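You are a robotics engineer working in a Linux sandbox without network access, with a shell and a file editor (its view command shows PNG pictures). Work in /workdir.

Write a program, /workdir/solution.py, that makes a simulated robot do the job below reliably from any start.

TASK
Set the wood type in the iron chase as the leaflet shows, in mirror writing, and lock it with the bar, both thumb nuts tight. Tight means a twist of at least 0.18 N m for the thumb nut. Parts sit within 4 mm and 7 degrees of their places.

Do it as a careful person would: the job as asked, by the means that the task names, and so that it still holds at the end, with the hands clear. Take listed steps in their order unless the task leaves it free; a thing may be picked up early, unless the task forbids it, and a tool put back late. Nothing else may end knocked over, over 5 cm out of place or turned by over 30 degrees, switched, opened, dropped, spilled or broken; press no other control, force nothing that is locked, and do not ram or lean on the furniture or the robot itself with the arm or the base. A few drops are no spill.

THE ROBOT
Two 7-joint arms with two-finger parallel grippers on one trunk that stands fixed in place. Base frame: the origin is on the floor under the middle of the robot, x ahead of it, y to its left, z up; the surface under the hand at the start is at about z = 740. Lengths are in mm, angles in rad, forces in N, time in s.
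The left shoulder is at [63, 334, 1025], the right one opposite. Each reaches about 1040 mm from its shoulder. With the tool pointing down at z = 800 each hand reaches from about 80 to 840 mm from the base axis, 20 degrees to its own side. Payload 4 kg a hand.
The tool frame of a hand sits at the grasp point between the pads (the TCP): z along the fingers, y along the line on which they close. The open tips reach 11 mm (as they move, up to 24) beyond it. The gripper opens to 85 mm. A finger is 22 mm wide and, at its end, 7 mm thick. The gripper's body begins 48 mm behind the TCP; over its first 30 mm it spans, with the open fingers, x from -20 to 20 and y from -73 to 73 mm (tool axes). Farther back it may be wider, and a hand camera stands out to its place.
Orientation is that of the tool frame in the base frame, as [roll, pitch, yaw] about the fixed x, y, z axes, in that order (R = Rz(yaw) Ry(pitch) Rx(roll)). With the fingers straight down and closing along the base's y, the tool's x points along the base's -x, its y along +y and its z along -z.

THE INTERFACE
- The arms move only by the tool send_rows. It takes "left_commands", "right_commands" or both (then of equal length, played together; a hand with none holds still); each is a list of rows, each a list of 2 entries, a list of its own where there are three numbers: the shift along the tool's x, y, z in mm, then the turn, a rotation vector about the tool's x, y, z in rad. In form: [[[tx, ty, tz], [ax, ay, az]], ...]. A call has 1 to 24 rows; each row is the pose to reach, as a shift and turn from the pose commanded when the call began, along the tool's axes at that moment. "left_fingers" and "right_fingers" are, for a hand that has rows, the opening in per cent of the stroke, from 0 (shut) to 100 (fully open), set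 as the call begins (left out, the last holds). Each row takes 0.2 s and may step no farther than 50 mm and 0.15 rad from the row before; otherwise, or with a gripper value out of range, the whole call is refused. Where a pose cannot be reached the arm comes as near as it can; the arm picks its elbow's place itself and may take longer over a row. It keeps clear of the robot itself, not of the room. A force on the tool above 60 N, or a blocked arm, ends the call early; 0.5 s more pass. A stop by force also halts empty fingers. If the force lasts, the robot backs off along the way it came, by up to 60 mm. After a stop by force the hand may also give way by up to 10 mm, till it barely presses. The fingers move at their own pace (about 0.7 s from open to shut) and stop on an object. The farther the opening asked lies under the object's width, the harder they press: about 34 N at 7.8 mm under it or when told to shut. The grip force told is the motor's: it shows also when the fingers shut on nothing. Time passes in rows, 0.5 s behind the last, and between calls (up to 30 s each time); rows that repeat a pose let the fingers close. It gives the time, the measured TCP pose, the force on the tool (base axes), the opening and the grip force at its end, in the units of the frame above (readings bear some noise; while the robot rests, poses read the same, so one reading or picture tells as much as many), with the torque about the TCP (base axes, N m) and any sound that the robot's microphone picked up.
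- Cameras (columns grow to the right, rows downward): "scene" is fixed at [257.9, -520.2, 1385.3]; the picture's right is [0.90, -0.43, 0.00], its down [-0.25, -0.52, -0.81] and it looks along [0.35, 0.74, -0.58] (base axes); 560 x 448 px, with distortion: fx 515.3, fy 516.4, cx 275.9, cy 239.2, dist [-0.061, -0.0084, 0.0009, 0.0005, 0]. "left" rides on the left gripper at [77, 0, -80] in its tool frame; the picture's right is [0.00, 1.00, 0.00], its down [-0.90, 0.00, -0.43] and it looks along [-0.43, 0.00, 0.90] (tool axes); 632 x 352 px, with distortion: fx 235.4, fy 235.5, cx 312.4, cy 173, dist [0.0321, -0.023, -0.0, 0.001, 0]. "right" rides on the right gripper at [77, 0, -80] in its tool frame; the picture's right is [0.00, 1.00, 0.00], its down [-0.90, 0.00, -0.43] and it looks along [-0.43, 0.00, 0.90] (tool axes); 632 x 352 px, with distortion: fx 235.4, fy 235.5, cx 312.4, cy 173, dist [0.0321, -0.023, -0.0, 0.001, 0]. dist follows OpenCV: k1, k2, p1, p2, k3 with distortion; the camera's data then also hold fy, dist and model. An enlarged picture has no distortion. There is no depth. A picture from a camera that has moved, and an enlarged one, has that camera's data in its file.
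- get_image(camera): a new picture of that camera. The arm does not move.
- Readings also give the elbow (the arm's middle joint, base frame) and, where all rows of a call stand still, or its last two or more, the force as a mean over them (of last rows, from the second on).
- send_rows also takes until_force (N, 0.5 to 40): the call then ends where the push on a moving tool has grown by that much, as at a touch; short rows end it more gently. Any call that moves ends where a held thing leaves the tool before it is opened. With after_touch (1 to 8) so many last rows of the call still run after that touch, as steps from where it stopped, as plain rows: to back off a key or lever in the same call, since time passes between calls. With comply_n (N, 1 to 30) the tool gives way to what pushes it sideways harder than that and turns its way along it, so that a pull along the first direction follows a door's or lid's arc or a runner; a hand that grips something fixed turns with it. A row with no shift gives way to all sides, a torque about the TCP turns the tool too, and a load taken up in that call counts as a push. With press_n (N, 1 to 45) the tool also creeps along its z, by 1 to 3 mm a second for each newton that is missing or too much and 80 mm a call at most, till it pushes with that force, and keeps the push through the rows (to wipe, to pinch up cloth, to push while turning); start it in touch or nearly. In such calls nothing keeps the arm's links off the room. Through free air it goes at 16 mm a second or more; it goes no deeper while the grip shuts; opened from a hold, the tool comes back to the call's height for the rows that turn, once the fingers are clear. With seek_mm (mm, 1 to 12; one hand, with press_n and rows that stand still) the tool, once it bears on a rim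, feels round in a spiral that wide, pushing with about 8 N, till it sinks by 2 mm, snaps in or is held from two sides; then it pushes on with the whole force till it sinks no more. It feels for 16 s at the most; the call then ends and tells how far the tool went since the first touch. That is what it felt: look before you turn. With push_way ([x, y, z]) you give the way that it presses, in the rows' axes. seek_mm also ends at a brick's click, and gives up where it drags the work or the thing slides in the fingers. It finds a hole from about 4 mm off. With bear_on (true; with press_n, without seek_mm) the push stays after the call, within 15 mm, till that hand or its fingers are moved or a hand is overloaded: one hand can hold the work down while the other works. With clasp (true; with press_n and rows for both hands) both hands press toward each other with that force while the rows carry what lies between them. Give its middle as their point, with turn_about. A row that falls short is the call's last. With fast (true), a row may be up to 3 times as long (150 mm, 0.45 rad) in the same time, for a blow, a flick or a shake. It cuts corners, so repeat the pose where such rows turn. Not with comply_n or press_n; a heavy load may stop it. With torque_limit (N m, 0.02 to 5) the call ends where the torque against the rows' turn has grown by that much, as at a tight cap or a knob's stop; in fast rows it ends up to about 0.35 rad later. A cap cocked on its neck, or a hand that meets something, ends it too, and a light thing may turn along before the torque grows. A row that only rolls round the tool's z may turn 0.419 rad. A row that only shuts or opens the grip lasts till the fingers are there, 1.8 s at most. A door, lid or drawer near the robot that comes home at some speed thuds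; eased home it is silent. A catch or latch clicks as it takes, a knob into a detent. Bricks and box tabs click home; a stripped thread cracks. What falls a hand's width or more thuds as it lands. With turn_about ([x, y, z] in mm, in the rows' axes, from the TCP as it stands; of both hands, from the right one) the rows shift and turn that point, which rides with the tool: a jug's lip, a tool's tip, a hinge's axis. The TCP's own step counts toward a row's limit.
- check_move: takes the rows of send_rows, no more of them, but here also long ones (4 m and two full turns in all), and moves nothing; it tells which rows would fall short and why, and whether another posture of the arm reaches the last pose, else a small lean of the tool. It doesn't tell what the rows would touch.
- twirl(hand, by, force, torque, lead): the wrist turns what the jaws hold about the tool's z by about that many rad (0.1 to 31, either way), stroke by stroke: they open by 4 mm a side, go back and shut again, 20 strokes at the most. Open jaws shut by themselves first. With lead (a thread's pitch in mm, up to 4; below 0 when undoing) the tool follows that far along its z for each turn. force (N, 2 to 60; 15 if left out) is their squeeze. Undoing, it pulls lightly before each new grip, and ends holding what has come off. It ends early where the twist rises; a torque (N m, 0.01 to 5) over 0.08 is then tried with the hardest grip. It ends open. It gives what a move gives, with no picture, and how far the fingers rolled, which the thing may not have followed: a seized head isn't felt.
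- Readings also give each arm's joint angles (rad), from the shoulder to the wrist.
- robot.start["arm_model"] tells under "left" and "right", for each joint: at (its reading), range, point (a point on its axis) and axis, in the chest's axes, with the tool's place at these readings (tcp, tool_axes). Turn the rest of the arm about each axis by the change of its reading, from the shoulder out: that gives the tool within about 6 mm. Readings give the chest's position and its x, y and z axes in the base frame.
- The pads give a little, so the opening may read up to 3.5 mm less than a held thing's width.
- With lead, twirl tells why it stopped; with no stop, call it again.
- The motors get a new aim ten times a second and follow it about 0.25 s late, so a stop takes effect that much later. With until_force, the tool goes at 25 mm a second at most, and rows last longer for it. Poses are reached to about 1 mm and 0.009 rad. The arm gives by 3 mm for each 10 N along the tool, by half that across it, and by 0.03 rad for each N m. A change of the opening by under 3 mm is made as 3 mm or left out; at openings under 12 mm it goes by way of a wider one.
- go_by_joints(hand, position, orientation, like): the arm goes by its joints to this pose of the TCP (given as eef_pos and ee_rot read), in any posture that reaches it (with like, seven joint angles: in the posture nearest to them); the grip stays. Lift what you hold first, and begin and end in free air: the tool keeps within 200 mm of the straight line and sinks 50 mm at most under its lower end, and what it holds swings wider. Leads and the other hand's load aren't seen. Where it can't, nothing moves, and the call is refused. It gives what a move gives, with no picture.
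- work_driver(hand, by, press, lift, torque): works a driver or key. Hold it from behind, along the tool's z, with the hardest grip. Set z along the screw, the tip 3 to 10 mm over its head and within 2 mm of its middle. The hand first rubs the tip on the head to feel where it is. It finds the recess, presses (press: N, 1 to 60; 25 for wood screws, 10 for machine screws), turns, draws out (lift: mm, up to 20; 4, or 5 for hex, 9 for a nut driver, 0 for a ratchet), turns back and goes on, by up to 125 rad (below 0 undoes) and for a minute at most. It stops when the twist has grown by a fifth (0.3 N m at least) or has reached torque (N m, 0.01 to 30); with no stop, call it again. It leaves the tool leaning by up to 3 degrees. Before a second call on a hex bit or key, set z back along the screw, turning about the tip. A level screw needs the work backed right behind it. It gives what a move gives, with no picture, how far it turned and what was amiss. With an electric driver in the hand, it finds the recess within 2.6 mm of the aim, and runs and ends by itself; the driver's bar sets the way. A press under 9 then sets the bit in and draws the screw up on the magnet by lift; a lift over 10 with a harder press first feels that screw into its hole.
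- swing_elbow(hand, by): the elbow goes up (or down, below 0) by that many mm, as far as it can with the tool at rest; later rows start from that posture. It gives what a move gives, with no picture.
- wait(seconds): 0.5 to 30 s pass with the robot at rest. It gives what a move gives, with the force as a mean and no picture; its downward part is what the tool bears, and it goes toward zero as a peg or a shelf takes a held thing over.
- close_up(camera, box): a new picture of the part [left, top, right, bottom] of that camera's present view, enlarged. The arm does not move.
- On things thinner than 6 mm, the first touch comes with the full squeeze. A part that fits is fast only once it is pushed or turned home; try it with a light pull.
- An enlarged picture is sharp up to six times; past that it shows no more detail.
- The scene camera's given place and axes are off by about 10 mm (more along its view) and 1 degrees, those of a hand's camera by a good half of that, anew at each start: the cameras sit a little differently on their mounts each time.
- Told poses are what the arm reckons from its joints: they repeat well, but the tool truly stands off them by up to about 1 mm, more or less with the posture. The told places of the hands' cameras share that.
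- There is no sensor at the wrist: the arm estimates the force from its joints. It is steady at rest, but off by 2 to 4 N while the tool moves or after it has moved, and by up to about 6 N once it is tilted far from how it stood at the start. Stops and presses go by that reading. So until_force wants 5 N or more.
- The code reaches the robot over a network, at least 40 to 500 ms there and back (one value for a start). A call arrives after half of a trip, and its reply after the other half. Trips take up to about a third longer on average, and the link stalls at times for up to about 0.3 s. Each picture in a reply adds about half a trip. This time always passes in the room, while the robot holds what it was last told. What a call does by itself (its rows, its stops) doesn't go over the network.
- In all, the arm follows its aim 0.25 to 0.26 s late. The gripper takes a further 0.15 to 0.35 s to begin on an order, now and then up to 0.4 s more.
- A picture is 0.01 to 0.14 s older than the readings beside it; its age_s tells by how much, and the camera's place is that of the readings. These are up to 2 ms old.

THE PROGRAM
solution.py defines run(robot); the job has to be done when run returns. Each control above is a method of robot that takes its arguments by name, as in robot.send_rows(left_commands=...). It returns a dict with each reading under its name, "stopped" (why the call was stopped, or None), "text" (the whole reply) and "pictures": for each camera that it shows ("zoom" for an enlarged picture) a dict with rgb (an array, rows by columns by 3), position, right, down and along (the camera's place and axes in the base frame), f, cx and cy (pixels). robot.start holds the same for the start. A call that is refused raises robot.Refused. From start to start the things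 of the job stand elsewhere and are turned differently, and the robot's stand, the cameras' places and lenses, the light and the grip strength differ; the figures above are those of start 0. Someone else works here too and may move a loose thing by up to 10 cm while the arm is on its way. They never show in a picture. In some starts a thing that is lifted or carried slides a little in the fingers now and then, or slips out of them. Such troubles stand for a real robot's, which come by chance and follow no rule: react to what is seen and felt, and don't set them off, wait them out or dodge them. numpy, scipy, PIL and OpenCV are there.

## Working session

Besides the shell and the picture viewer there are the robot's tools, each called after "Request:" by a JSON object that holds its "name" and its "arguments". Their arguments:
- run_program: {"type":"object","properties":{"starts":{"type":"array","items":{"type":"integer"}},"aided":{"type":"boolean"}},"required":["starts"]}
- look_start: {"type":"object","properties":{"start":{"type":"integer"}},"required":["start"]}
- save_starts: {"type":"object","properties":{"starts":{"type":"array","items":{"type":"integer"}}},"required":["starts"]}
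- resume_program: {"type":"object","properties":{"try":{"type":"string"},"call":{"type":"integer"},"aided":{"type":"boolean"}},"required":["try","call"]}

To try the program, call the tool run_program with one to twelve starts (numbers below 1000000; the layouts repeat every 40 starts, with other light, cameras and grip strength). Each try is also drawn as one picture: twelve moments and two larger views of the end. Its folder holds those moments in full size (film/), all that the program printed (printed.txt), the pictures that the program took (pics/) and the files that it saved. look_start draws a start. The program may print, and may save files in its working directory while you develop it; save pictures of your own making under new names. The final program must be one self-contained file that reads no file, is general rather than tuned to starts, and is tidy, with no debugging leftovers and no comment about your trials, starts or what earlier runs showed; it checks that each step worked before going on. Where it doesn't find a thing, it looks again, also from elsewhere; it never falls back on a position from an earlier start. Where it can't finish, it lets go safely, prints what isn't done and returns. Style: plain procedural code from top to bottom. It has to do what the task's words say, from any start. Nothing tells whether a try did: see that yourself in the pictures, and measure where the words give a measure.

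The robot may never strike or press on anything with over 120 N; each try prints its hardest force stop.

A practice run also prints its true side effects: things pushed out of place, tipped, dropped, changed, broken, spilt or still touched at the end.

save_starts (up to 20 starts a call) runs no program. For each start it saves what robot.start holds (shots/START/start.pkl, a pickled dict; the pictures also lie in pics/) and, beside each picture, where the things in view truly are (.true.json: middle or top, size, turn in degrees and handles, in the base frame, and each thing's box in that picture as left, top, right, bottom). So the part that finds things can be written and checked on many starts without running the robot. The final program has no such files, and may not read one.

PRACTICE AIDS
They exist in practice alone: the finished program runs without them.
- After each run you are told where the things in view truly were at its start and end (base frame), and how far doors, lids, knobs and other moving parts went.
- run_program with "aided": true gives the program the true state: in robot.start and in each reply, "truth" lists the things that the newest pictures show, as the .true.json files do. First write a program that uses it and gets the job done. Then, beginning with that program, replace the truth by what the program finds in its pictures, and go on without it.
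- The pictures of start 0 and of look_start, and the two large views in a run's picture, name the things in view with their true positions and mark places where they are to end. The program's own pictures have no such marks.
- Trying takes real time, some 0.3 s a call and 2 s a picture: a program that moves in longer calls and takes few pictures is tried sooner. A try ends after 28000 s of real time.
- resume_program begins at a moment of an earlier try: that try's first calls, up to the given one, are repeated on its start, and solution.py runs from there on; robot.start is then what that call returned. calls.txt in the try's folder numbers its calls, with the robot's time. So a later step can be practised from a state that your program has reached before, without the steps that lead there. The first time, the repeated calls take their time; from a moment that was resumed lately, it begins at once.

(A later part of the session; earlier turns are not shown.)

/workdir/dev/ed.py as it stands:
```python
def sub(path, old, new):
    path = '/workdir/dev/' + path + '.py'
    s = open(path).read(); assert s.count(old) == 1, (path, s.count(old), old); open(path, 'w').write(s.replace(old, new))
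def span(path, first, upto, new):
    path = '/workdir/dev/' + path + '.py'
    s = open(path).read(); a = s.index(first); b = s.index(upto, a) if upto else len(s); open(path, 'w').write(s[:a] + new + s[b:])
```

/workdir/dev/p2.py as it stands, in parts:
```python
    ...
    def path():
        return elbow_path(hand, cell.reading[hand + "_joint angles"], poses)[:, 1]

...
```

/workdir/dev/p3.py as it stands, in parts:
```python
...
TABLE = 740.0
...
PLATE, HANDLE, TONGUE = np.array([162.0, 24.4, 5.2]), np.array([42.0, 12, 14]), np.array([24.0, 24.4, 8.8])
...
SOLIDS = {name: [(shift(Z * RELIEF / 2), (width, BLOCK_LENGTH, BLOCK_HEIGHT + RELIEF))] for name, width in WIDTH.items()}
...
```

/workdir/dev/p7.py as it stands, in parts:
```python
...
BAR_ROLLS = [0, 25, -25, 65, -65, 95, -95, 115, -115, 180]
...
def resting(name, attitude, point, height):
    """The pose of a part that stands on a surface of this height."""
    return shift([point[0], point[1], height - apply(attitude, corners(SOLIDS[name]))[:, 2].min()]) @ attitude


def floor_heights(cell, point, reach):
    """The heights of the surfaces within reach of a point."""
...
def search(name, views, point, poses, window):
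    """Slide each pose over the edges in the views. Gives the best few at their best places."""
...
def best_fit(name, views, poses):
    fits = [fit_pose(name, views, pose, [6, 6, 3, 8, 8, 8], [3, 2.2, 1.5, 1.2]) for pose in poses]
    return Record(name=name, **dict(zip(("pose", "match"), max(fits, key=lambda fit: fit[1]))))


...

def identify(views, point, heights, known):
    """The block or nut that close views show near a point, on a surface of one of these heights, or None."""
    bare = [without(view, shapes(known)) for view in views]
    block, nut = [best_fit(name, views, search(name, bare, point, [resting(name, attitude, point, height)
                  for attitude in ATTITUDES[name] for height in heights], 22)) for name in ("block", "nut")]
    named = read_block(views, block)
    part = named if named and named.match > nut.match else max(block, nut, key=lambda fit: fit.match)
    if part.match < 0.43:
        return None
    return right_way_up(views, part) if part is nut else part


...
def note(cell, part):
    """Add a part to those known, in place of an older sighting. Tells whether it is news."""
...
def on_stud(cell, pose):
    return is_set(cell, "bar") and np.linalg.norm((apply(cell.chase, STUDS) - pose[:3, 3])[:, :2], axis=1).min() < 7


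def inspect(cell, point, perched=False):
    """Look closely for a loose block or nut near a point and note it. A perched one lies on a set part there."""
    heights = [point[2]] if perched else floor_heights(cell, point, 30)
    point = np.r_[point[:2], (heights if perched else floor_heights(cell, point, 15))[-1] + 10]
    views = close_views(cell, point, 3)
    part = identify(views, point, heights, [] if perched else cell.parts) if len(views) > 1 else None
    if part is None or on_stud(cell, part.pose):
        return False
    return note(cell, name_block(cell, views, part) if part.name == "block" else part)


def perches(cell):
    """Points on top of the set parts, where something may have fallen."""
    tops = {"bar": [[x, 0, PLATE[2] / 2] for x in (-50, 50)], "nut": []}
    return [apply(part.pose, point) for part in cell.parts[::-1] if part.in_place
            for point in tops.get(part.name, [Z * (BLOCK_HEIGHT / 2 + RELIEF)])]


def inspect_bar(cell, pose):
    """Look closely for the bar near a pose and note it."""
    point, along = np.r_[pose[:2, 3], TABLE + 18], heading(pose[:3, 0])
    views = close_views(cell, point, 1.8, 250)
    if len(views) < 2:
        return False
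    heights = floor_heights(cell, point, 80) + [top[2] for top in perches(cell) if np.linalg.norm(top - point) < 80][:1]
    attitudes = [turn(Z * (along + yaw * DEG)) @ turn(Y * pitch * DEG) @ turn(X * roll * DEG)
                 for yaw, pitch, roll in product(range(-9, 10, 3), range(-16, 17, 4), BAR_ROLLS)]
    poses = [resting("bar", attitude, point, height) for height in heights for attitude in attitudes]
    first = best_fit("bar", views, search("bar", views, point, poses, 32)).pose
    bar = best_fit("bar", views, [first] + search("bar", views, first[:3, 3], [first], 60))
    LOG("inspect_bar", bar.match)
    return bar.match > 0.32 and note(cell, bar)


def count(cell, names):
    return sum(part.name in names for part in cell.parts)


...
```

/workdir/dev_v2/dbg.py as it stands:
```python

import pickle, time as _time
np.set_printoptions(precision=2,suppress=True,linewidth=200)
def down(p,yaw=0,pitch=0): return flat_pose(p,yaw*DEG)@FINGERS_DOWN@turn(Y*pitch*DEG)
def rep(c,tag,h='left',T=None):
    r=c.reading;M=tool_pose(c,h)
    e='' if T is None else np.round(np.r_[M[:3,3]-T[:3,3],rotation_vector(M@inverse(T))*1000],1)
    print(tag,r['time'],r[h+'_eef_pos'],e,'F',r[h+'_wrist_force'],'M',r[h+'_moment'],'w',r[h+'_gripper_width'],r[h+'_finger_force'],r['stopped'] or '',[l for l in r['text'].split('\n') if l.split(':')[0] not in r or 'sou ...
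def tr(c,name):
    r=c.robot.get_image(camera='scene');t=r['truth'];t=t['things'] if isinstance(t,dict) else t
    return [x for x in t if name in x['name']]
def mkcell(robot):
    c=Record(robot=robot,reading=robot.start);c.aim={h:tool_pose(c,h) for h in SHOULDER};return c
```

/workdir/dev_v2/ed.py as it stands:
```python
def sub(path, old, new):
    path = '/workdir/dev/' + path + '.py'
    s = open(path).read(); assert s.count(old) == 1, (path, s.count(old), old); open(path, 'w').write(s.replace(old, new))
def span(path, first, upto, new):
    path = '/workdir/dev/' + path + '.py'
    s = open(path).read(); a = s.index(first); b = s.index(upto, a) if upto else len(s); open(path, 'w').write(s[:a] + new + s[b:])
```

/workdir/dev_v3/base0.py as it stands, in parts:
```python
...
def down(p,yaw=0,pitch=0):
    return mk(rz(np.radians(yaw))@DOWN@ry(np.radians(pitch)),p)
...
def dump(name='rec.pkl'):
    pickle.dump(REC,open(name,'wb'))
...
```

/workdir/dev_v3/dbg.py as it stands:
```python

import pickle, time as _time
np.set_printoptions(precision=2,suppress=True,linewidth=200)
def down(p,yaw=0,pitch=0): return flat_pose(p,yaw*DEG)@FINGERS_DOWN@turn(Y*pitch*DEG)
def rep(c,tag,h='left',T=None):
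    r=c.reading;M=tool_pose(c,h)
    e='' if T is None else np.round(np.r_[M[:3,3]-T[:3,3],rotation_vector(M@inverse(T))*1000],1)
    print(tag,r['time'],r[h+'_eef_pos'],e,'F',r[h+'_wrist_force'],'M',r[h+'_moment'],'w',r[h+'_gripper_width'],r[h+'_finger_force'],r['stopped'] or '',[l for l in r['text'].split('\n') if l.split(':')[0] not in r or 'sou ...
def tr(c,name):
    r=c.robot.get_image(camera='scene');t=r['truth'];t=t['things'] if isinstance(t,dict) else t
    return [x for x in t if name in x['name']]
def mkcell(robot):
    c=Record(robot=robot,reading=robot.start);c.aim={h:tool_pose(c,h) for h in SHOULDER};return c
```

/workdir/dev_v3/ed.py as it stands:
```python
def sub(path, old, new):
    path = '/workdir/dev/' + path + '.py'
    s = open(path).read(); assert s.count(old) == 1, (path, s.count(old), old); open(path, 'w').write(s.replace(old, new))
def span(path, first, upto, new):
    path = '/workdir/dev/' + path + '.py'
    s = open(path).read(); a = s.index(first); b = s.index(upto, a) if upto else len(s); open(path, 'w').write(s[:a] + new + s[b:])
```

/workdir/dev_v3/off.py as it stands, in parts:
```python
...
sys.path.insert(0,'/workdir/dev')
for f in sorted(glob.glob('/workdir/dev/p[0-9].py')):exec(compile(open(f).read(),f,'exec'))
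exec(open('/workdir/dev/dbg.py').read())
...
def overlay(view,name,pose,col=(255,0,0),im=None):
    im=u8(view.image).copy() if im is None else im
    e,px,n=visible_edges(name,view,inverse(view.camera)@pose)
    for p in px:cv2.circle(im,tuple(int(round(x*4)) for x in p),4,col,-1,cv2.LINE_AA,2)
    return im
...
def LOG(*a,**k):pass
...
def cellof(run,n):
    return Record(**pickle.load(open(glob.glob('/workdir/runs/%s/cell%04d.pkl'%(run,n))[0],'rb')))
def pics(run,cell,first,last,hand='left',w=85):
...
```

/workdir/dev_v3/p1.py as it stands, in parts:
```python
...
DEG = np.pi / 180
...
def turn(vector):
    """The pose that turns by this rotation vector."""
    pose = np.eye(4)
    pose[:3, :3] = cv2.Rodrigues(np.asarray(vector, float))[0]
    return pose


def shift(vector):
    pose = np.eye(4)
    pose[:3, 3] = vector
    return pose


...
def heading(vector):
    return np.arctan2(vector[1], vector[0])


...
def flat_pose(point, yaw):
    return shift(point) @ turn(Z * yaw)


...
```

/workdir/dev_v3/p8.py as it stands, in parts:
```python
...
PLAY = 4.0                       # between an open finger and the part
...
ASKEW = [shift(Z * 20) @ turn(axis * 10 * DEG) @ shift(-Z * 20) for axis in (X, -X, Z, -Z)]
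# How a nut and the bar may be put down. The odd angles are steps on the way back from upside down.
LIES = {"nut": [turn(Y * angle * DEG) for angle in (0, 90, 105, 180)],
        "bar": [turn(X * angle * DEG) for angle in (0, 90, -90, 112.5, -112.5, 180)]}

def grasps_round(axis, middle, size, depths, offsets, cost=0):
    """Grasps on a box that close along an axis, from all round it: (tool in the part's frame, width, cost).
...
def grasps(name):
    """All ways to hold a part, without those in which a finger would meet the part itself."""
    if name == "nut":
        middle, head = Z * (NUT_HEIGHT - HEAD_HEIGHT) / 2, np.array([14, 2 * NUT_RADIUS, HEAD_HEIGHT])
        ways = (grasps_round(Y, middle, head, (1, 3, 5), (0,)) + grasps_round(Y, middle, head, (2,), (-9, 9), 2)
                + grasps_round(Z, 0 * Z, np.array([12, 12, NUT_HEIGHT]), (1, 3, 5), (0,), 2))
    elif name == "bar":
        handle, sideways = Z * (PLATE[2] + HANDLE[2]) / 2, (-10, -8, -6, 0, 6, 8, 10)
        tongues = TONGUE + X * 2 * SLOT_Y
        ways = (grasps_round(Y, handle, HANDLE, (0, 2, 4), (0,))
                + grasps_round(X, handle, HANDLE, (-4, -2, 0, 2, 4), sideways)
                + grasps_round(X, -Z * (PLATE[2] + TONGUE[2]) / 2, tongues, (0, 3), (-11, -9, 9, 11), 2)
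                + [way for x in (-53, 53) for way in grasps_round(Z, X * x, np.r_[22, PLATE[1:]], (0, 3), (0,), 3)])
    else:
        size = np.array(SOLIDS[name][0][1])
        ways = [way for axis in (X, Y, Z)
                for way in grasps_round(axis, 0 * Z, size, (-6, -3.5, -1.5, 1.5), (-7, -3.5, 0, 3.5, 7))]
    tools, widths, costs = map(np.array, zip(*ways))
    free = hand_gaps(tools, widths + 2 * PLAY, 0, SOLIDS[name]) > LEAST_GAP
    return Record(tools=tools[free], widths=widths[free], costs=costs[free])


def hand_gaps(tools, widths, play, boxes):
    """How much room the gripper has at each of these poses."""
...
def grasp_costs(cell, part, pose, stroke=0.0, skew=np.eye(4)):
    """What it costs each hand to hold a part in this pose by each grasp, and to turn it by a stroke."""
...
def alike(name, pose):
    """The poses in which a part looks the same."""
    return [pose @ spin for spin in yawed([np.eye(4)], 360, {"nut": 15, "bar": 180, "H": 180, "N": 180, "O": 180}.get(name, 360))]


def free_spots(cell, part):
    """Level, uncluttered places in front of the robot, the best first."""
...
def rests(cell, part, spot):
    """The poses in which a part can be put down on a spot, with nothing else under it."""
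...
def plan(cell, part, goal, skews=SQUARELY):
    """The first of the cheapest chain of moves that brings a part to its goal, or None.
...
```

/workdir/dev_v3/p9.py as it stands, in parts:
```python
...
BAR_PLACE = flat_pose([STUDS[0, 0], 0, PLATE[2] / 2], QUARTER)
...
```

```bash
cd /workdir; for s in 40 46 47; do echo == $s; awk '/set_part bar/{f=1} f' runs/035_start$s/log.txt | grep -v surveying | cut -c1-130 | head -24; done
```

```text
== 40
817 == set_part bar call 435  
817 plan bar bar [504.02  72.23 760.55] ('left', True, 3.1, 42.0, 0)  
821 pick bar left [ 0.16 -0.2   0.03] m0.84 #61
835 EVENT test drop at [598.6, 117.8, 849.4]  
878 inspect_bar 0.46  
878 note ('bar', array([545.8,  89.9, 772.7]), 17, 0.46) True  
878 plan bar bar [545.77  89.88 772.72] ('left', True, 3.4, 42.0, 0)  
902 pick bar left [ 1.45  0.89 -0.12] m0.56 #62
907 pick touched [-1.5, 0.1, 2.9] [0.96 0.42 8.24]  
954 inspect_bar 0.44  
954 note ('bar', array([539.4,  88.6, 770.3]), 16, 0.44) True  
954 plan bar bar [539.41  88.6  770.28] ('left', True, 4.1, 42.0, 0)  
985 pick bar left [-0.32  0.23 -0.13] m0.46 #63
989 pick touched [-1.6, 0.9, 2.4] [-1.4  -1.37  9.05]  
1035 inspect_bar 0.42  
1035 note ('bar', array([540. ,  88.4, 769.7]), 16, 0.42) True  
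1035 plan bar bar [540.01  88.35 769.72] ('left', True, 4.1, 42.0, 0)  
1059 pick bar left [0.35 0.7  0.03] m0.47 #64
1063 pick touched [-1.5, 0.1, 1.6] [-2.67 -0.76  8.95]  
1107 inspect_bar 0.44  
1107 note ('bar', array([539.8,  88.3, 770. ]), 17, 0.44) True  
1107 plan bar bar [539.78  88.34 770.01] ('left', True, 4.2, 42.0, 0)  
1130 pick bar left [0.38 0.83 0.1 ] m0.39 #65
1134 pick touched [-2.3, 1.6, 2.0] [-1.73  0.03  8.82]  
== 46
814 == set_part bar call 491  
814 plan bar bar [796.26 178.93 753.6 ] None  
858 inspect_bar 0.46  
858 note ('bar', array([796.4, 179.3, 752.6]), 93, 0.46) True  
886 bore 0.90 0.34  
886 note ('nut', array([450.3, 151.4, 748. ]), 1, 0.81) True  
886 plan bar bar [796.41 179.25 752.59] None  
929 inspect_bar 0.51  
929 note ('bar', array([797. , 178.6, 751.8]), 90, 0.51) True  
929 plan bar bar [797.01 178.61 751.75] None  
982 inspect_bar 0.47  
982 note ('bar', array([796.2, 178.5, 751.6]), 93, 0.47) True  
982 plan bar bar [796.21 178.48 751.58] None  
1033 inspect_bar 0.53  
1033 note ('bar', array([796.9, 178.5, 752.2]), 90, 0.53) True  
1069 bore 0.94 0.33  
1069 note ('nut', array([450.3, 151.4, 748.4]), 1, 0.83) True  
1069 plan bar bar [796.95 178.51 752.19] None  
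1116 inspect_bar 0.41  
1116 note ('bar', array([796.3, 179.1, 753.5]), 93, 0.41) True  
1116 plan bar bar [796.31 179.09 753.51] None  
1177 inspect_bar 0.45  
1177 note ('bar', array([796.4, 178.7, 753.5]), 92, 0.45) True  
1177 plan bar bar [796.38 178.71 753.48] None  
== 47
709 == set_part bar call 427  
709 plan bar bar [506.84  59.82 760.9 ] ('left', True, 3.1, 42.0, 0)  
716 pick bar left [0.2  0.16 0.12] m0.82 #58
727 EVENT test drop at [557.2, 85.9, 850.1]  
765 inspect_bar 0.56  
765 note ('bar', array([510.8,  80.7, 761.1]), 116, 0.56) True  
765 plan bar bar [510.81  80.71 761.09] None  
824 inspect_bar 0.56  
824 note ('bar', array([510.6,  80.6, 761.6]), 116, 0.56) True  
824 plan bar bar [510.62  80.57 761.61] None  
892 inspect_bar 0.48  
892 note ('bar', array([510.7,  81.3, 762.1]), 117, 0.48) True  
892 plan bar bar [510.73  81.35 762.1 ] None  
960 inspect_bar 0.57  
960 note ('bar', array([510.8,  80.9, 761.8]), 116, 0.57) True  
960 plan bar bar [510.81  80.88 761.76] None  
1020 inspect_bar 0.56  
1020 note ('bar', array([510.9,  80.8, 761.4]), 116, 0.56) True  
1020 plan bar bar [510.91  80.79 761.44] None  
1088 inspect_bar 0.55  
1088 note ('bar', array([511. ,  80.9, 761.5]), 117, 0.55) True  
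1088 plan bar bar [510.97  80.86 761.52] None  
1147 inspect_bar 0.55  
1147 note ('bar', array([511. ,  80.7, 761.2]), 116, 0.55) True  
```

```bash
cd /workdir; awk '/set_part nut/{f=1} f' runs/035_start49/log.txt | grep -v " bore " | cut -c1-140 | head -90
```

```text
1426 == set_part nut call 736  
1426 plan nut nut [420.5  156.59 748.86] ('left', True, 2.6, 25.6, 0)  
1437 pick nut left [0. 0. 0.] m0.00 #78
1437 plan nut nut [634.5  345.34 749.09] ('left', True, 2.6, 25.6, 0)  
1444 pick nut left [-0.11  0.4  -0.09] m0.66 #79
1456 EVENT test drop at [659.9, 260.4, 849.8]  
1480 surveying 769  
1492 note ('nut', array([637.2, 344. , 747.9]), 4, 0.8) True  
1502 note ('nut', array([363.4, 115.8, 749. ]), 2, 0.7) True  
1502 plan nut nut [363.38 115.77 748.97] ('left', True, 2.7, 25.6, 0)  
1512 pick nut left [-0.22 -0.54 -0.11] m0.62 #80
1524 EVENT test drop at [665.1, 114.9, 850.1]  
1524 plan nut nut [637.23 344.02 747.89] ('left', True, 2.8, 25.6, 0)  
1531 pick nut left [-0.81 -0.08 -0.09] m0.71 #81
1542 EVENT test drop at [669.6, 228.9, 849.7]  
1569 surveying 819  
1580 note ('nut', array([639.2, 340.6, 748. ]), 0, 0.81) True  
1590 identify 830 [856. 284. 750.] None  
1607 identify 842 [684.52 115.   782.2 ] None  
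1614 identify 848 [610.45  89.95 790.7 ] None  
1621 identify 854 [610.39  67.95 790.7 ] None  
1629 identify 860 [610.34  47.45 790.7 ] None  
1636 identify 866 [610.28  26.2  790.7 ] None  
1644 identify 872 [610.22   3.45 790.7 ] None  
1651 identify 878 [658.46  91.07 790.7 ] None  
1658 identify 884 [658.4   69.07 790.7 ] None  
1664 identify 890 [658.33  45.57 790.7 ] None  
1671 identify 896 [658.27  22.57 790.7 ] None  
1678 identify 902 [658.22   1.57 790.7 ] None  
1678 plan nut nut [639.22 340.59 748.04] ('left', True, 2.7, 25.6, 0)  
1684 pick nut left [-0.87  0.37 -0.02] m0.78 #82
1697 grip nut [0.25 0.46 0.49] [ 0.09 -1.15  0.  ] m0.95 #83
1697 chase [ 0.08 -0.21  0.  ] -0.05 m0.78 #84
1701 lower [1.02 0.03 2.55] [-1.2, -0.5, 3.0] None  
1707 start 0.00 23.50 [-4.2, 0.2, -2.4]  
1712 sits nut [-0.87  0.65 -0.03] [ 0.25 -0.13 -0.1 ] m0.83 #85
1712 == set_part nut call 922  
1738 surveying 941  
1751 identify 948 [856. 284. 750.] None  
1771 identify 966 [610.27  89.89 790.7 ] ('block', 0.44013705944390186)  
1786 note ('block', array([611.2,  79.3, 795.1]), 111, 0.44) True  
1791 identify 982 [610.19  67.89 790.7 ] None  
1798 identify 988 [610.12  47.39 790.7 ] None  
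1804 identify 994 [610.05  26.14 790.7 ] None  
1811 identify 1000 [609.97   3.39 790.7 ] None  
1819 identify 1006 [658.28  90.97 790.7 ] None  
1826 identify 1012 [658.2   68.97 790.7 ] ('block', 0.457645131758311)  
1837 note ('block', array([660.2,  72. , 798.2]), 122, 0.46) True  
1847 identify 1028 [658.12  45.47 790.7 ] None  
1854 identify 1034 [658.03  22.47 790.7 ] None  
1861 identify 1040 [657.96   1.47 790.7 ] None  
1889 surveying 1060  
1899 identify 1066 [860. 288. 750.] None  
1913 identify 1078 [684.36 114.88 782.2 ] ('nut', 0.5424779785481432)  
1920 identify 1084 [610.27  89.89 790.7 ] None  
1927 identify 1090 [610.19  67.89 790.7 ] None  
1934 identify 1096 [610.12  47.39 790.7 ] None  
1941 identify 1102 [610.05  26.14 790.7 ] None  
1948 identify 1108 [609.97   3.39 790.7 ] None  
1956 identify 1114 [658.28  90.97 790.7 ] ('block', 0.44132454386882464)  
1966 note ('block', array([659.1,  69.8, 795.8]), 108, 0.44) True  
1972 identify 1128 [658.2   68.97 790.7 ] None  
1979 identify 1134 [658.12  45.47 790.7 ] None  
1986 identify 1140 [658.03  22.47 790.7 ] None  
1993 identify 1146 [657.96   1.47 790.7 ] None  
2018 surveying 1164  
2029 identify 1170 [854. 286. 750.] None  
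2050 identify 1188 [610.27  89.89 790.7 ] None  
2057 identify 1194 [610.19  67.89 790.7 ] None  
2064 identify 1200 [610.12  47.39 790.7 ] None  
2073 identify 1206 [610.05  26.14 790.7 ] None  
2080 identify 1212 [609.97   3.39 790.7 ] None  
2087 identify 1218 [658.28  90.97 790.7 ] None  
2095 identify 1224 [658.2   68.97 790.7 ] None  
2103 identify 1230 [658.12  45.47 790.7 ] None  
2112 identify 1236 [658.03  22.47 790.7 ] None  
2118 identify 1242 [657.96   1.47 790.7 ] None  
```

```bash
cd /workdir; export OMP_NUM_THREADS=1; cat > /tmp/o8.py <<'E'
exec(open('/workdir/dev/off.py').read())
run='035_start40'
calls=[(int(l.split()[0]),float(l.split()[1])) for l in open('/workdir/runs/'+run+'/calls.txt') if 'close_up' in l]
cell=cellof(run,435);cell.parts=[p for p in cell.parts if p.name!='bar']
ims=[]
for t in (878,1035):
    cs=[c for c,tt in calls if tt<=t+.6][-3:];vs=pics(run,cell,cs[0],cs[-1])
    close_views=lambda *a:vs
    got=[];note=lambda c,b:got.append(b)
    inspect_bar(cell,flat_pose([555,92,0],(51 if t==878 else 15)*DEG))
    for a in range(0,60,6):
        inspect_bar(cell,flat_pose([555,92,0],a*DEG))
        if got:print(t,a,got[-1].match,got[-1].pose[:3,3],got[-1].pose[:3,0],got[-1].pose[:3,2])
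    p=max(got,key=lambda b:b.match).pose
    ims+= [np.hstack([overlay(v,'bar',p) for v in vs])]
Image.fromarray(np.vstack(ims)).save('/tmp/o2.png')
E
timeout 500 python3 /tmp/o8.py
```

```text
878 0 0.6865530037866989 [553.53  91.79 775.08] [0.93 0.22 0.28] [-0.27 -0.08  0.96]
878 6 0.6830879697133289 [553.53  91.79 775.08] [0.93 0.22 0.28] [-0.27 -0.08  0.96]
878 12 0.6830879697133326 [553.53  91.79 775.08] [0.93 0.22 0.28] [-0.27 -0.08  0.96]
878 18 0.6830879697133326 [553.53  91.79 775.08] [0.93 0.22 0.28] [-0.27 -0.08  0.96]
878 24 0.6816715634697857 [553.52  91.78 775.1 ] [0.93 0.22 0.29] [-0.28 -0.07  0.96]
878 30 0.6816715634697857 [553.52  91.78 775.1 ] [0.93 0.22 0.29] [-0.28 -0.07  0.96]
878 36 0.6816715634697857 [553.52  91.78 775.1 ] [0.93 0.22 0.29] [-0.28 -0.07  0.96]
878 42 0.6816715634697857 [553.52  91.78 775.1 ] [0.93 0.22 0.29] [-0.28 -0.07  0.96]
878 48 0.6816715634697857 [553.52  91.78 775.1 ] [0.93 0.22 0.29] [-0.28 -0.07  0.96]
878 54 0.6816715634697857 [553.52  91.78 775.1 ] [0.93 0.22 0.29] [-0.28 -0.07  0.96]
1035 0 0.6967717139273979 [555.05  91.84 774.33] [0.94 0.22 0.28] [-0.27 -0.08  0.96]
1035 6 0.6964419666377166 [555.05  91.84 774.3 ] [0.94 0.22 0.28] [-0.27 -0.08  0.96]
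1035 12 0.6964419666377253 [555.05  91.84 774.3 ] [0.94 0.22 0.28] [-0.27 -0.08  0.96]
1035 18 0.6964419666377253 [555.05  91.84 774.3 ] [0.94 0.22 0.28] [-0.27 -0.08  0.96]
1035 24 0.6952078523010422 [555.05  91.84 774.29] [0.94 0.22 0.28] [-0.27 -0.08  0.96]
1035 30 0.6952078523010422 [555.05  91.84 774.29] [0.94 0.22 0.28] [-0.27 -0.08  0.96]
1035 36 0.6952078523010422 [555.05  91.84 774.29] [0.94 0.22 0.28] [-0.27 -0.08  0.96]
1035 42 0.6952078523010422 [555.05  91.84 774.29] [0.94 0.22 0.28] [-0.27 -0.08  0.96]
1035 48 0.6952078523010422 [555.05  91.84 774.29] [0.94 0.22 0.28] [-0.27 -0.08  0.96]
1035 54 0.6952078523010422 [555.05  91.84 774.29] [0.94 0.22 0.28] [-0.27 -0.08  0.96]
```

View /tmp/o2.png

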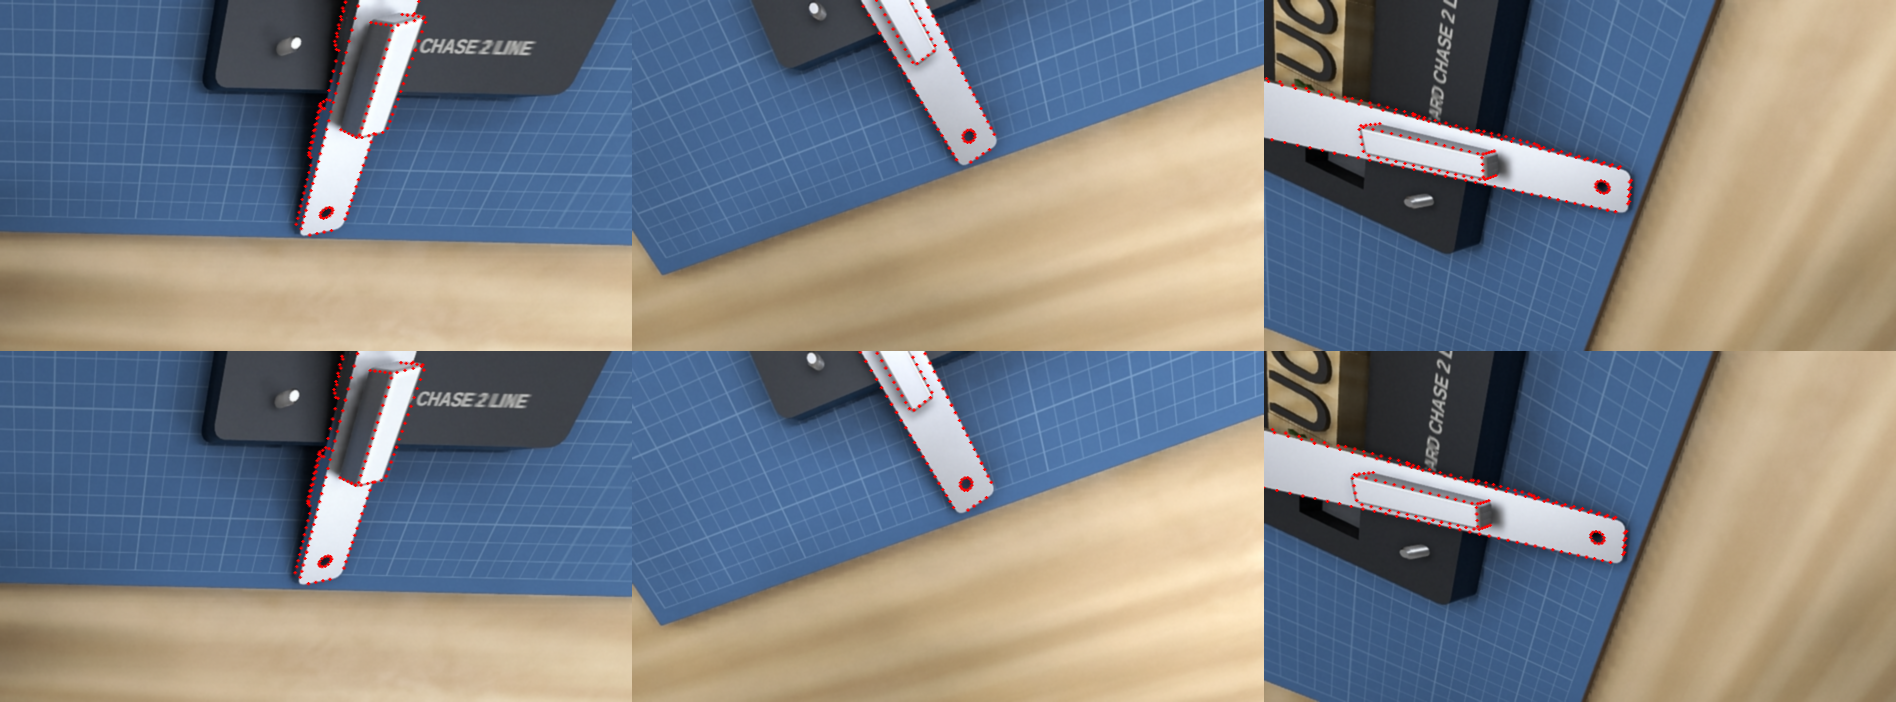

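```bash
cd /workdir; export OMP_NUM_THREADS=1; python3 - <<'E'
import sys; sys.path.insert(0,'/workdir/dev')
from ed import *
span('p7','def inspect_bar(','def count(','''def fit_bar(cell, views, point, along):
    """The bar as close views show it near a point, lying about this way."""
    heights = floor_heights(cell, point, 80) + [top[2] for top in perches(cell) if np.linalg.norm(top - point) < 80][:1]
    attitudes = [turn(Z * (along + yaw * DEG)) @ turn(Y * pitch * DEG) @ turn(X * roll * DEG)
                 for yaw, pitch, roll in product(range(-9, 10, 3), range(-16, 17, 4), BAR_ROLLS)]
    poses = [resting("bar", attitude, point, height) for height in heights for attitude in attitudes]
    first = best_fit("bar", views, search("bar", views, point, poses, 25)).pose
    slid = [first @ shift(X * way) for way in range(-60, 61, 3)]
    return best_fit("bar", views, [first] + search("bar", views, first[:3, 3], slid, 4))


def inspect_bar(cell, pose):
    """Look closely for the bar near a pose, again if it lies off the middle of the views, and note it."""
    for _ in range(3):
        point = np.r_[pose[:2, 3], TABLE + 18]
        views = close_views(cell, point, 1.8, 250)
        if len(views) < 2:
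            return False
        bar = fit_bar(cell, views, point, heading(pose[:3, 0]))
        LOG("inspect_bar", point, bar.pose[:3, 3], bar.match)
        pose = bar.pose
        if bar.match < 0.18 or np.linalg.norm(pose[:2, 3] - point[:2]) < 15:
            break
    return bar.match > 0.32 and note(cell, bar)


''')
sub('p7','''def identify(views, point, heights, known):
    """The block or nut that close views show near a point, on a surface of one of these heights, or None."""''','''def identify(views, point, heights, known):
    """The block or nut that close views seem to show near a point, on a surface of one of these heights."""''')
sub('p7','''    if part.match < 0.43:
        return None
''','')
sub('p7','''    if part is None or on_stud(cell, part.pose):''','''    if part is None or part.match < (0.56 if perched else 0.43) or on_stud(cell, part.pose):''')
E
cat dev/mc.py; cat > /tmp/o9.py <<'E'
exec(open('/workdir/dev/off.py').read())
for run,n,pose in [('035_start46',491,None),('035_start47',427,1)]:
    cell=cellof(run,n);cell.tried=[]
    bar=[p for p in cell.parts if p.name=='bar'][0]
    if pose:
        calls=[(int(l.split()[0]),float(l.split()[1])) for l in open('/workdir/runs/'+run+'/calls.txt') if 'close_up' in l]
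        cs=[c for c,tt in calls if tt<=765.6][-3:];vs=pics(run,cell,cs[0],cs[-1])
        bar.pose=fit_bar(cell,vs,np.array([511,81,758.]),84*DEG).pose
    print(bar.pose.round(2))
    g=grasps('bar');print(len(g.tools),set(g.widths))
    lv=np.array([grasp_costs(cell,bar,p) for p in alike('bar',bar.pose)]);print('leaving',np.isfinite(lv).sum(axis=(0,2)))
    print(free_spots(cell,bar),[len(rests(cell,bar,s)) for s in free_spots(cell,bar)])
    t=time.time();j=plan(cell,bar,cell.chase@BAR_PLACE);print(j and (j.hand,j.cost),time.time()-t)
    pickle.dump(cell,open('/tmp/cell_%s.pkl'%run,'wb'))
E
python3 /tmp/o9.py
```

```text
exec(open('/workdir/dev/off.py').read())
import copy
def lay(cell,name,att,xy):
    pts=np.vstack([apply(m,lattice(-np.array(s)/2,np.array(s)/2,6)) for m,s in SOLIDS[name]])
    boxes=obstacles(cell)
    for h in np.arange(740,790,0.5):
        p=resting(name,att,xy,h)
        if gaps(apply(p,pts),boxes)>-0.1:return p,h
    return None,None
def trial(cell,name,pose,place):
    cell=copy.deepcopy(cell);cell.tried=[]
    part=Record(name=name,pose=pose,in_place=False);note(cell,part);out=[]
    for k in range(7):
        goal=cell.chase@place
        job=plan(cell,part,goal) or plan(cell,part,goal,ASKEW)
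        if job is None:return False,out
        out.append('%s%d>%d/%d'%(job.hand[0],np.degrees(np.arccos(-(job.source@job.grasp)[2,2])),np.degrees(np.arccos(-(job.target@job.grasp)[2,2])),np.degrees(np.arccos(np.clip(job.target[2,2],-1,1)))))
        if job.final:return True,out
        cell.tried.append(job.target);part.pose=job.target
    return False,out
if __name__=='__main__':
    run,call,name,n,seed=sys.argv[1],int(sys.argv[2]),sys.argv[3],int(sys.argv[4]),int(sys.argv[5])
    rolls=[float(x) for x in sys.argv[6].split(',')]
    cell=cellof(run,call);rng=np.random.default_rng(seed)
    victim=[p for p in cell.parts if p.name==name and not p.in_place][-1];cell.parts=[p for p in cell.parts if p is not victim]
    place={'bar':BAR_PLACE,'nut':NUT_PLACES[0]}[name] if name in('bar','nut') else block_place(name)
    k=0
    while k<n:
        roll=rng.choice(rolls);yaw=rng.uniform(0,360);xy=np.array([rng.uniform(370,830),cell.board[1,3]+rng.uniform(-210,320)])
        pose,h=lay(cell,name,turn(Z*yaw*DEG)@turn((X if name=='bar' or rng.random()<.5 else Y)*roll*DEG),xy)
        if pose is None or h not in floor_heights(cell,np.r_[xy,0],0) and abs(h-cell.chase[2,3])>.6:continue
        k+=1;t=time.time();ok,out=trial(cell,name,pose,place)
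        print('OK ' if ok else 'BAD',roll,round(yaw),pose[:3,3].round(),out,'%.0fs'%(time.time()-t),flush=True)
[[  0.02   0.06   1.   796.26]
 [  1.    -0.    -0.02 178.93]
 [  0.     1.    -0.06 753.6 ]
 [  0.     0.     0.     1.  ]]
758 {np.float64(72.0), np.float64(42.0), np.float64(12.0), np.float64(5.2)}
leaving [2 0]
[array([410., -15., 740.]), array([410., 270., 740.]), array([485., 330., 740.])] [12, 24, 24]
None 1.64577317237854
[[  0.11   0.44  -0.89 510.85]
 [  0.99  -0.05   0.1   80.89]
 [  0.    -0.9   -0.44 761.05]
 [  0.     0.     0.     1.  ]]
758 {np.float64(72.0), np.float64(42.0), np.float64(12.0), np.float64(5.2)}
leaving [50 68]
[array([425., 270., 740.]), array([485., 330., 740.]), array([560., 330., 740.])] [24, 24, 12]
None 1.709611415863037
```

```bash
cd /workdir; export OMP_NUM_THREADS=1; cat > /tmp/o10.py <<'E'
import sys
src=open('/workdir/dev/off.py').read()
exec(src.replace('/workdir/dev/p[0-9]','/workdir/%s/p[0-9]'%sys.argv[1]))
g=grasps('bar');floor=[(shift([600, 0, TABLE - 100]), (2000, 2000, 200))]
ok={}
for a in (0,90,104,112.5,180):
    p=resting('bar',turn(X*a*DEG),[450,100],TABLE);t=p@g.tools
    room=hand_gaps(t,g.widths,PLAY,floor);tilt=np.degrees(np.arccos(-t[:,2,2].clip(-1,1)))
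    ok[a]=np.where(tilt<55,room,-99)
for a,b in ((0,90),(90,104),(90,112.5),(0,104),(112.5,180),(90,180)):
    m=np.minimum(ok[a],ok[b]);i=np.argsort(-m)[:8:2]
    print(a,b,int((m>1.5).sum()),[(float(g.widths[k]),round(float(m[k]),1),round(np.degrees(np.arctan2(g.tools[k][1,2],-g.tools[k][2,2]))),round(float(ok[a][k]),1),round(float(ok[b][k]),1)) for k in i])
E
python3 /tmp/o10.py dev_v3; echo; python3 /tmp/o10.py dev
```

```text
0 90 2 [(42.0, 4.9, -40, 15.2, 4.9), (42.0, 1.1, -50, 16.0, 1.1), (42.0, 0.3, -40, 19.1, 0.3), (42.0, -0.2, -50, 17.6, -0.2)]
90 104 90 [(73.0, 12.0, -80, 12.0, 13.9), (73.0, 12.0, -90, 12.0, 13.4), (73.0, 9.0, -80, 9.0, 11.1), (73.0, 9.0, -90, 9.0, 10.5)]
90 112.5 60 [(73.0, 12.0, -90, 12.0, 13.9), (73.0, 12.0, -80, 12.0, 14.6), (73.0, 9.0, -80, 9.0, 12.1), (73.0, 9.0, -90, 9.0, 11.1)]
0 104 0 [(42.0, -3.9, -50, 16.0, -3.9), (42.0, -5.5, -50, 17.6, -5.5), (42.0, -6.7, -50, 16.3, -6.7), (42.0, -7.8, -50, 15.0, -7.8)]
112.5 180 10 [(73.0, 14.6, -160, 14.6, 16.2), (73.0, 13.4, -150, 13.4, 13.8), (73.0, 13.2, -160, 13.2, 16.9), (73.0, 5.8, -130, 5.8, 20.3)]
90 180 0 [(73.0, -3.2, -130, -3.2, 15.1), (73.0, -5.2, -140, -5.2, 20.2), (5.0, -99.0, -90, 8.2, -99.0), (5.0, -99.0, -90, 5.4, -99.0)]

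0 90 0 [(42.0, 1.3, -50, 17.2, 1.3), (42.0, -0.0, -50, 18.7, -0.0), (42.0, -0.3, -50, 15.9, -0.3), (42.0, -0.8, -40, 17.8, -0.8)]
90 104 90 [(72.0, 12.2, -80, 12.2, 14.2), (72.0, 12.2, -90, 12.2, 13.7), (72.0, 9.2, -80, 9.2, 11.4), (72.0, 9.2, -90, 9.2, 10.8)]
90 112.5 58 [(72.0, 12.2, -90, 12.2, 14.2), (72.0, 12.2, -80, 12.2, 14.9), (72.0, 9.2, -80, 9.2, 12.4), (72.0, 9.2, -90, 9.2, 11.4)]
0 104 0 [(42.0, -3.6, -50, 16.3, -3.6), (42.0, -5.2, -50, 17.8, -5.2), (42.0, -7.6, -50, 15.3, -7.6), (42.0, -9.2, -50, 16.8, -9.2)]
112.5 180 10 [(72.0, 14.9, -160, 14.9, 16.1), (72.0, 13.6, -150, 13.7, 13.6), (72.0, 13.5, -160, 13.5, 16.8), (72.0, 6.1, -130, 6.1, 15.1)]
90 180 0 [(72.0, -3.0, -130, -3.0, 15.1), (72.0, -5.0, -140, -5.0, 20.0), (5.2, -99.0, -90, 3.8, -99.0), (5.2, -99.0, -90, 1.8, -99.0)]
```

```bash
cd /workdir; export OMP_NUM_THREADS=1; cat > /tmp/o11.py <<'E'
exec(open('/workdir/dev/off.py').read())
floor=[(shift([600, 0, TABLE - 100]), (2000, 2000, 200))]
handle=Z * (PLATE[2] + HANDLE[2]) / 2
rows=[]
for d in (-6,-4,-2,0,2,4,6):
  for o in range(-12,13,1):
    for t,w,c in grasps_round(X,handle,HANDLE,(d,),(o,))[::2]:rows.append((t,w,c,d,o))
T=np.array([r[0] for r in rows]);W=np.array([r[1] for r in rows]);own=hand_gaps(T,W+8,0,SOLIDS['bar'])
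ok={}
for a in (0,20,90,104,116):
    p=resting('bar',turn(X*a*DEG),[450,100],TABLE);t=p@T
    ok[a]=np.where(np.degrees(np.arccos(-t[:,2,2].clip(-1,1)))<55,hand_gaps(t,W,PLAY,floor),-99)
for a,b in ((0,90),(20,90),(20,104),(20,116)):
    m=np.minimum(ok[a],ok[b]);i=[k for k in np.argsort(-np.minimum(m,own+1)) if m[k]>1.5 and own[k]>1.5][:12]
    print(a,b,len(i),[(round(np.degrees(np.arctan2(T[k][1,2],-T[k][2,2]))),rows[k][3],rows[k][4],'floor %.1f own %.1f c %.1f'%(m[k],own[k],rows[k][2])) for k in i])
E
python3 /tmp/o11.py
```

```text
0 90 5 [(-50, 0, -3, 'floor 3.2 own 1.7 c 2.1'), (-50, 0, -4, 'floor 2.6 own 2.4 c 2.2'), (-40, 0, -1, 'floor 3.0 own 1.5 c 2.1'), (-40, 0, -2, 'floor 2.2 own 2.2 c 2.1'), (-50, 0, -5, 'floor 1.9 own 3.2 c 2.3')]
20 90 12 [(-70, 0, -8, 'floor 5.7 own 4.0 c 3.0'), (-70, 0, -9, 'floor 5.4 own 4.0 c 3.3'), (-70, 0, -7, 'floor 6.0 own 3.7 c 2.7'), (-70, 2, -7, 'floor 4.2 own 3.0 c 2.1'), (-70, 2, -8, 'floor 3.8 own 3.9 c 2.3'), (-70, 0, -6, 'floor 6.4 own 2.7 c 2.6'), (-60, 0, -6, 'floor 3.7 own 3.3 c 2.5'), (-70, 2, -9, 'floor 3.5 own 4.0 c 2.5'), (-60, 0, -5, 'floor 4.2 own 2.4 c 2.4'), (-60, 0, -7, 'floor 3.2 own 4.0 c 2.7'), (-70, 2, -10, 'floor 3.1 own 4.0 c 2.8'), (-70, 2, -6, 'floor 4.5 own 2.0 c 1.9')]
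20 104 0 []
20 116 0 []
```

```bash
cd /workdir; export OMP_NUM_THREADS=1; python3 - <<'E'
import sys; sys.path.insert(0,'/workdir/dev')
from ed import *
sub('p8','''# How a nut and the bar may be put down. The odd angles are steps on the way back from upside down.''','''# How a nut and the bar may be put down. The odd angles are steps on the way back to upright.''')
sub('p8','(0, 90, -90, 112.5, -112.5, 180)]}','(0, 20, -20, 90, -90, 112.5, -112.5, 180)]}')
sub('p8','(-10, -8, -6, 0, 6, 8, 10)','range(-10, 11, 2)')
E
python3 /tmp/o9.py | grep -v '^ *\[ *\[\|^ \['; (timeout 500 python3 dev/mc.py 030_start42 376 bar 16 1 90,-90,104,-116,116 > /tmp/mc1.txt &  timeout 500 python3 dev/mc.py 035_start47 427 bar 14 2 180,0,90,-116 > /tmp/mc2.txt; wait); cat /tmp/mc1.txt /tmp/mc2.txt
```

```text
962 {np.float64(72.0), np.float64(42.0), np.float64(12.0), np.float64(5.2)}
leaving [2 0]
[array([410., -15., 740.]), array([410., 270., 740.]), array([485., 330., 740.])] [16, 32, 32]
('left', np.float64(26.154906946971906)) 3.182182550430298
962 {np.float64(72.0), np.float64(42.0), np.float64(12.0), np.float64(5.2)}
leaving [50 68]
[array([425., 270., 740.]), array([485., 330., 740.]), array([560., 330., 740.])] [32, 32, 16]
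('left', np.float64(24.473436246819347)) 4.375418186187744
OK  104.0 342 [436. 352. 752.] ['l14>0/90', 'l19>50/19', 'l10>9/0'] 10s
OK  -90.0 198 [383. 248. 752.] ['l19>50/19', 'l10>9/0'] 5s
OK  104.0 194 [522. 267. 761.] ['l14>0/90', 'l19>50/19', 'l10>9/0'] 9s
OK  -90.0 73 [491. 247. 761.] ['l0>0/90', 'l19>50/19', 'l10>9/0'] 9s
OK  90.0 175 [821. 359. 752.] ['l10>10/90', 'l19>50/19', 'l10>9/0'] 8s
OK  -116.0 349 [607. -90. 762.] ['l16>10/90', 'l19>50/19', 'l10>9/0'] 8s
OK  90.0 224 [727. 174. 779.] ['l30>39/19', 'l10>9/0'] 5s
OK  104.0 184 [716. -73. 761.] ['l14>0/90', 'l19>50/19', 'l10>9/0'] 9s
OK  104.0 246 [732. -49. 761.] ['l14>0/90', 'l19>50/19', 'l10>9/0'] 9s
OK  -90.0 310 [773.  99. 761.] ['l19>19/90', 'l19>50/19', 'l10>9/0'] 9s
OK  116.0 99 [373. 191. 753.] ['l16>10/90', 'l19>50/19', 'l10>9/0'] 8s
OK  -90.0 301 [500. -37. 761.] ['l19>50/19', 'l10>9/0'] 5s
OK  -116.0 230 [740. 360. 753.] ['l32>19/90', 'l19>50/19', 'l10>9/0'] 8s
OK  90.0 212 [381. 206. 752.] ['l0>0/90', 'l19>50/19', 'l10>9/0'] 8s
OK  116.0 23 [750. -64. 762.] ['r27>10/90', 'l19>50/19', 'l10>9/0'] 8s
OK  116.0 135 [516. 215. 762.] ['l16>10/90', 'l19>50/19', 'l10>9/0'] 7s
OK  0.0 216 [705. -51. 760.] ['l10>10/0'] 2s
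OK  -116.0 99 [672. 147. 780.] ['l26>0/90', 'l19>50/19', 'l0>19/0'] 11s
OK  180.0 54 [569. 204. 766.] ['l29>37/112', 'l29>19/90', 'l19>50/19', 'l0>19/0'] 15s
OK  90.0 333 [587. 217. 761.] ['l19>50/19', 'l0>19/0'] 6s
OK  90.0 38 [463. 318. 752.] ['l19>50/19', 'l0>19/0'] 6s
OK  0.0 186 [643. 306. 751.] ['l0>0/0'] 1s
OK  180.0 301 [547. 365. 757.] ['l10>10/180', 'l30>37/112', 'l29>19/90', 'l19>50/19', 'l0>19/0'] 20s
OK  -116.0 276 [557. -47. 779.] ['l27>10/90', 'l19>50/19', 'l0>19/0'] 11s
OK  90.0 222 [603. 360. 752.] ['l0>0/90', 'l19>50/19', 'l0>19/0'] 11s
OK  180.0 107 [375. 288. 757.] ['l40>27/112', 'l2>20/90', 'l0>0/90', 'l19>50/19', 'l0>19/0'] 19s
OK  180.0 40 [396. 369. 757.] ['l29>37/112', 'l29>19/90', 'l19>50/19', 'l0>19/0'] 14s
OK  0.0 115 [393.  55. 751.] ['l0>0/0'] 1s
OK  180.0 221 [501. 331. 757.] ['l30>37/112', 'l29>19/90', 'l19>50/19', 'l0>19/0'] 14s
OK  -116.0 277 [399. -53. 753.] ['l26>0/90', 'l19>50/19', 'l0>19/0'] 9s
```

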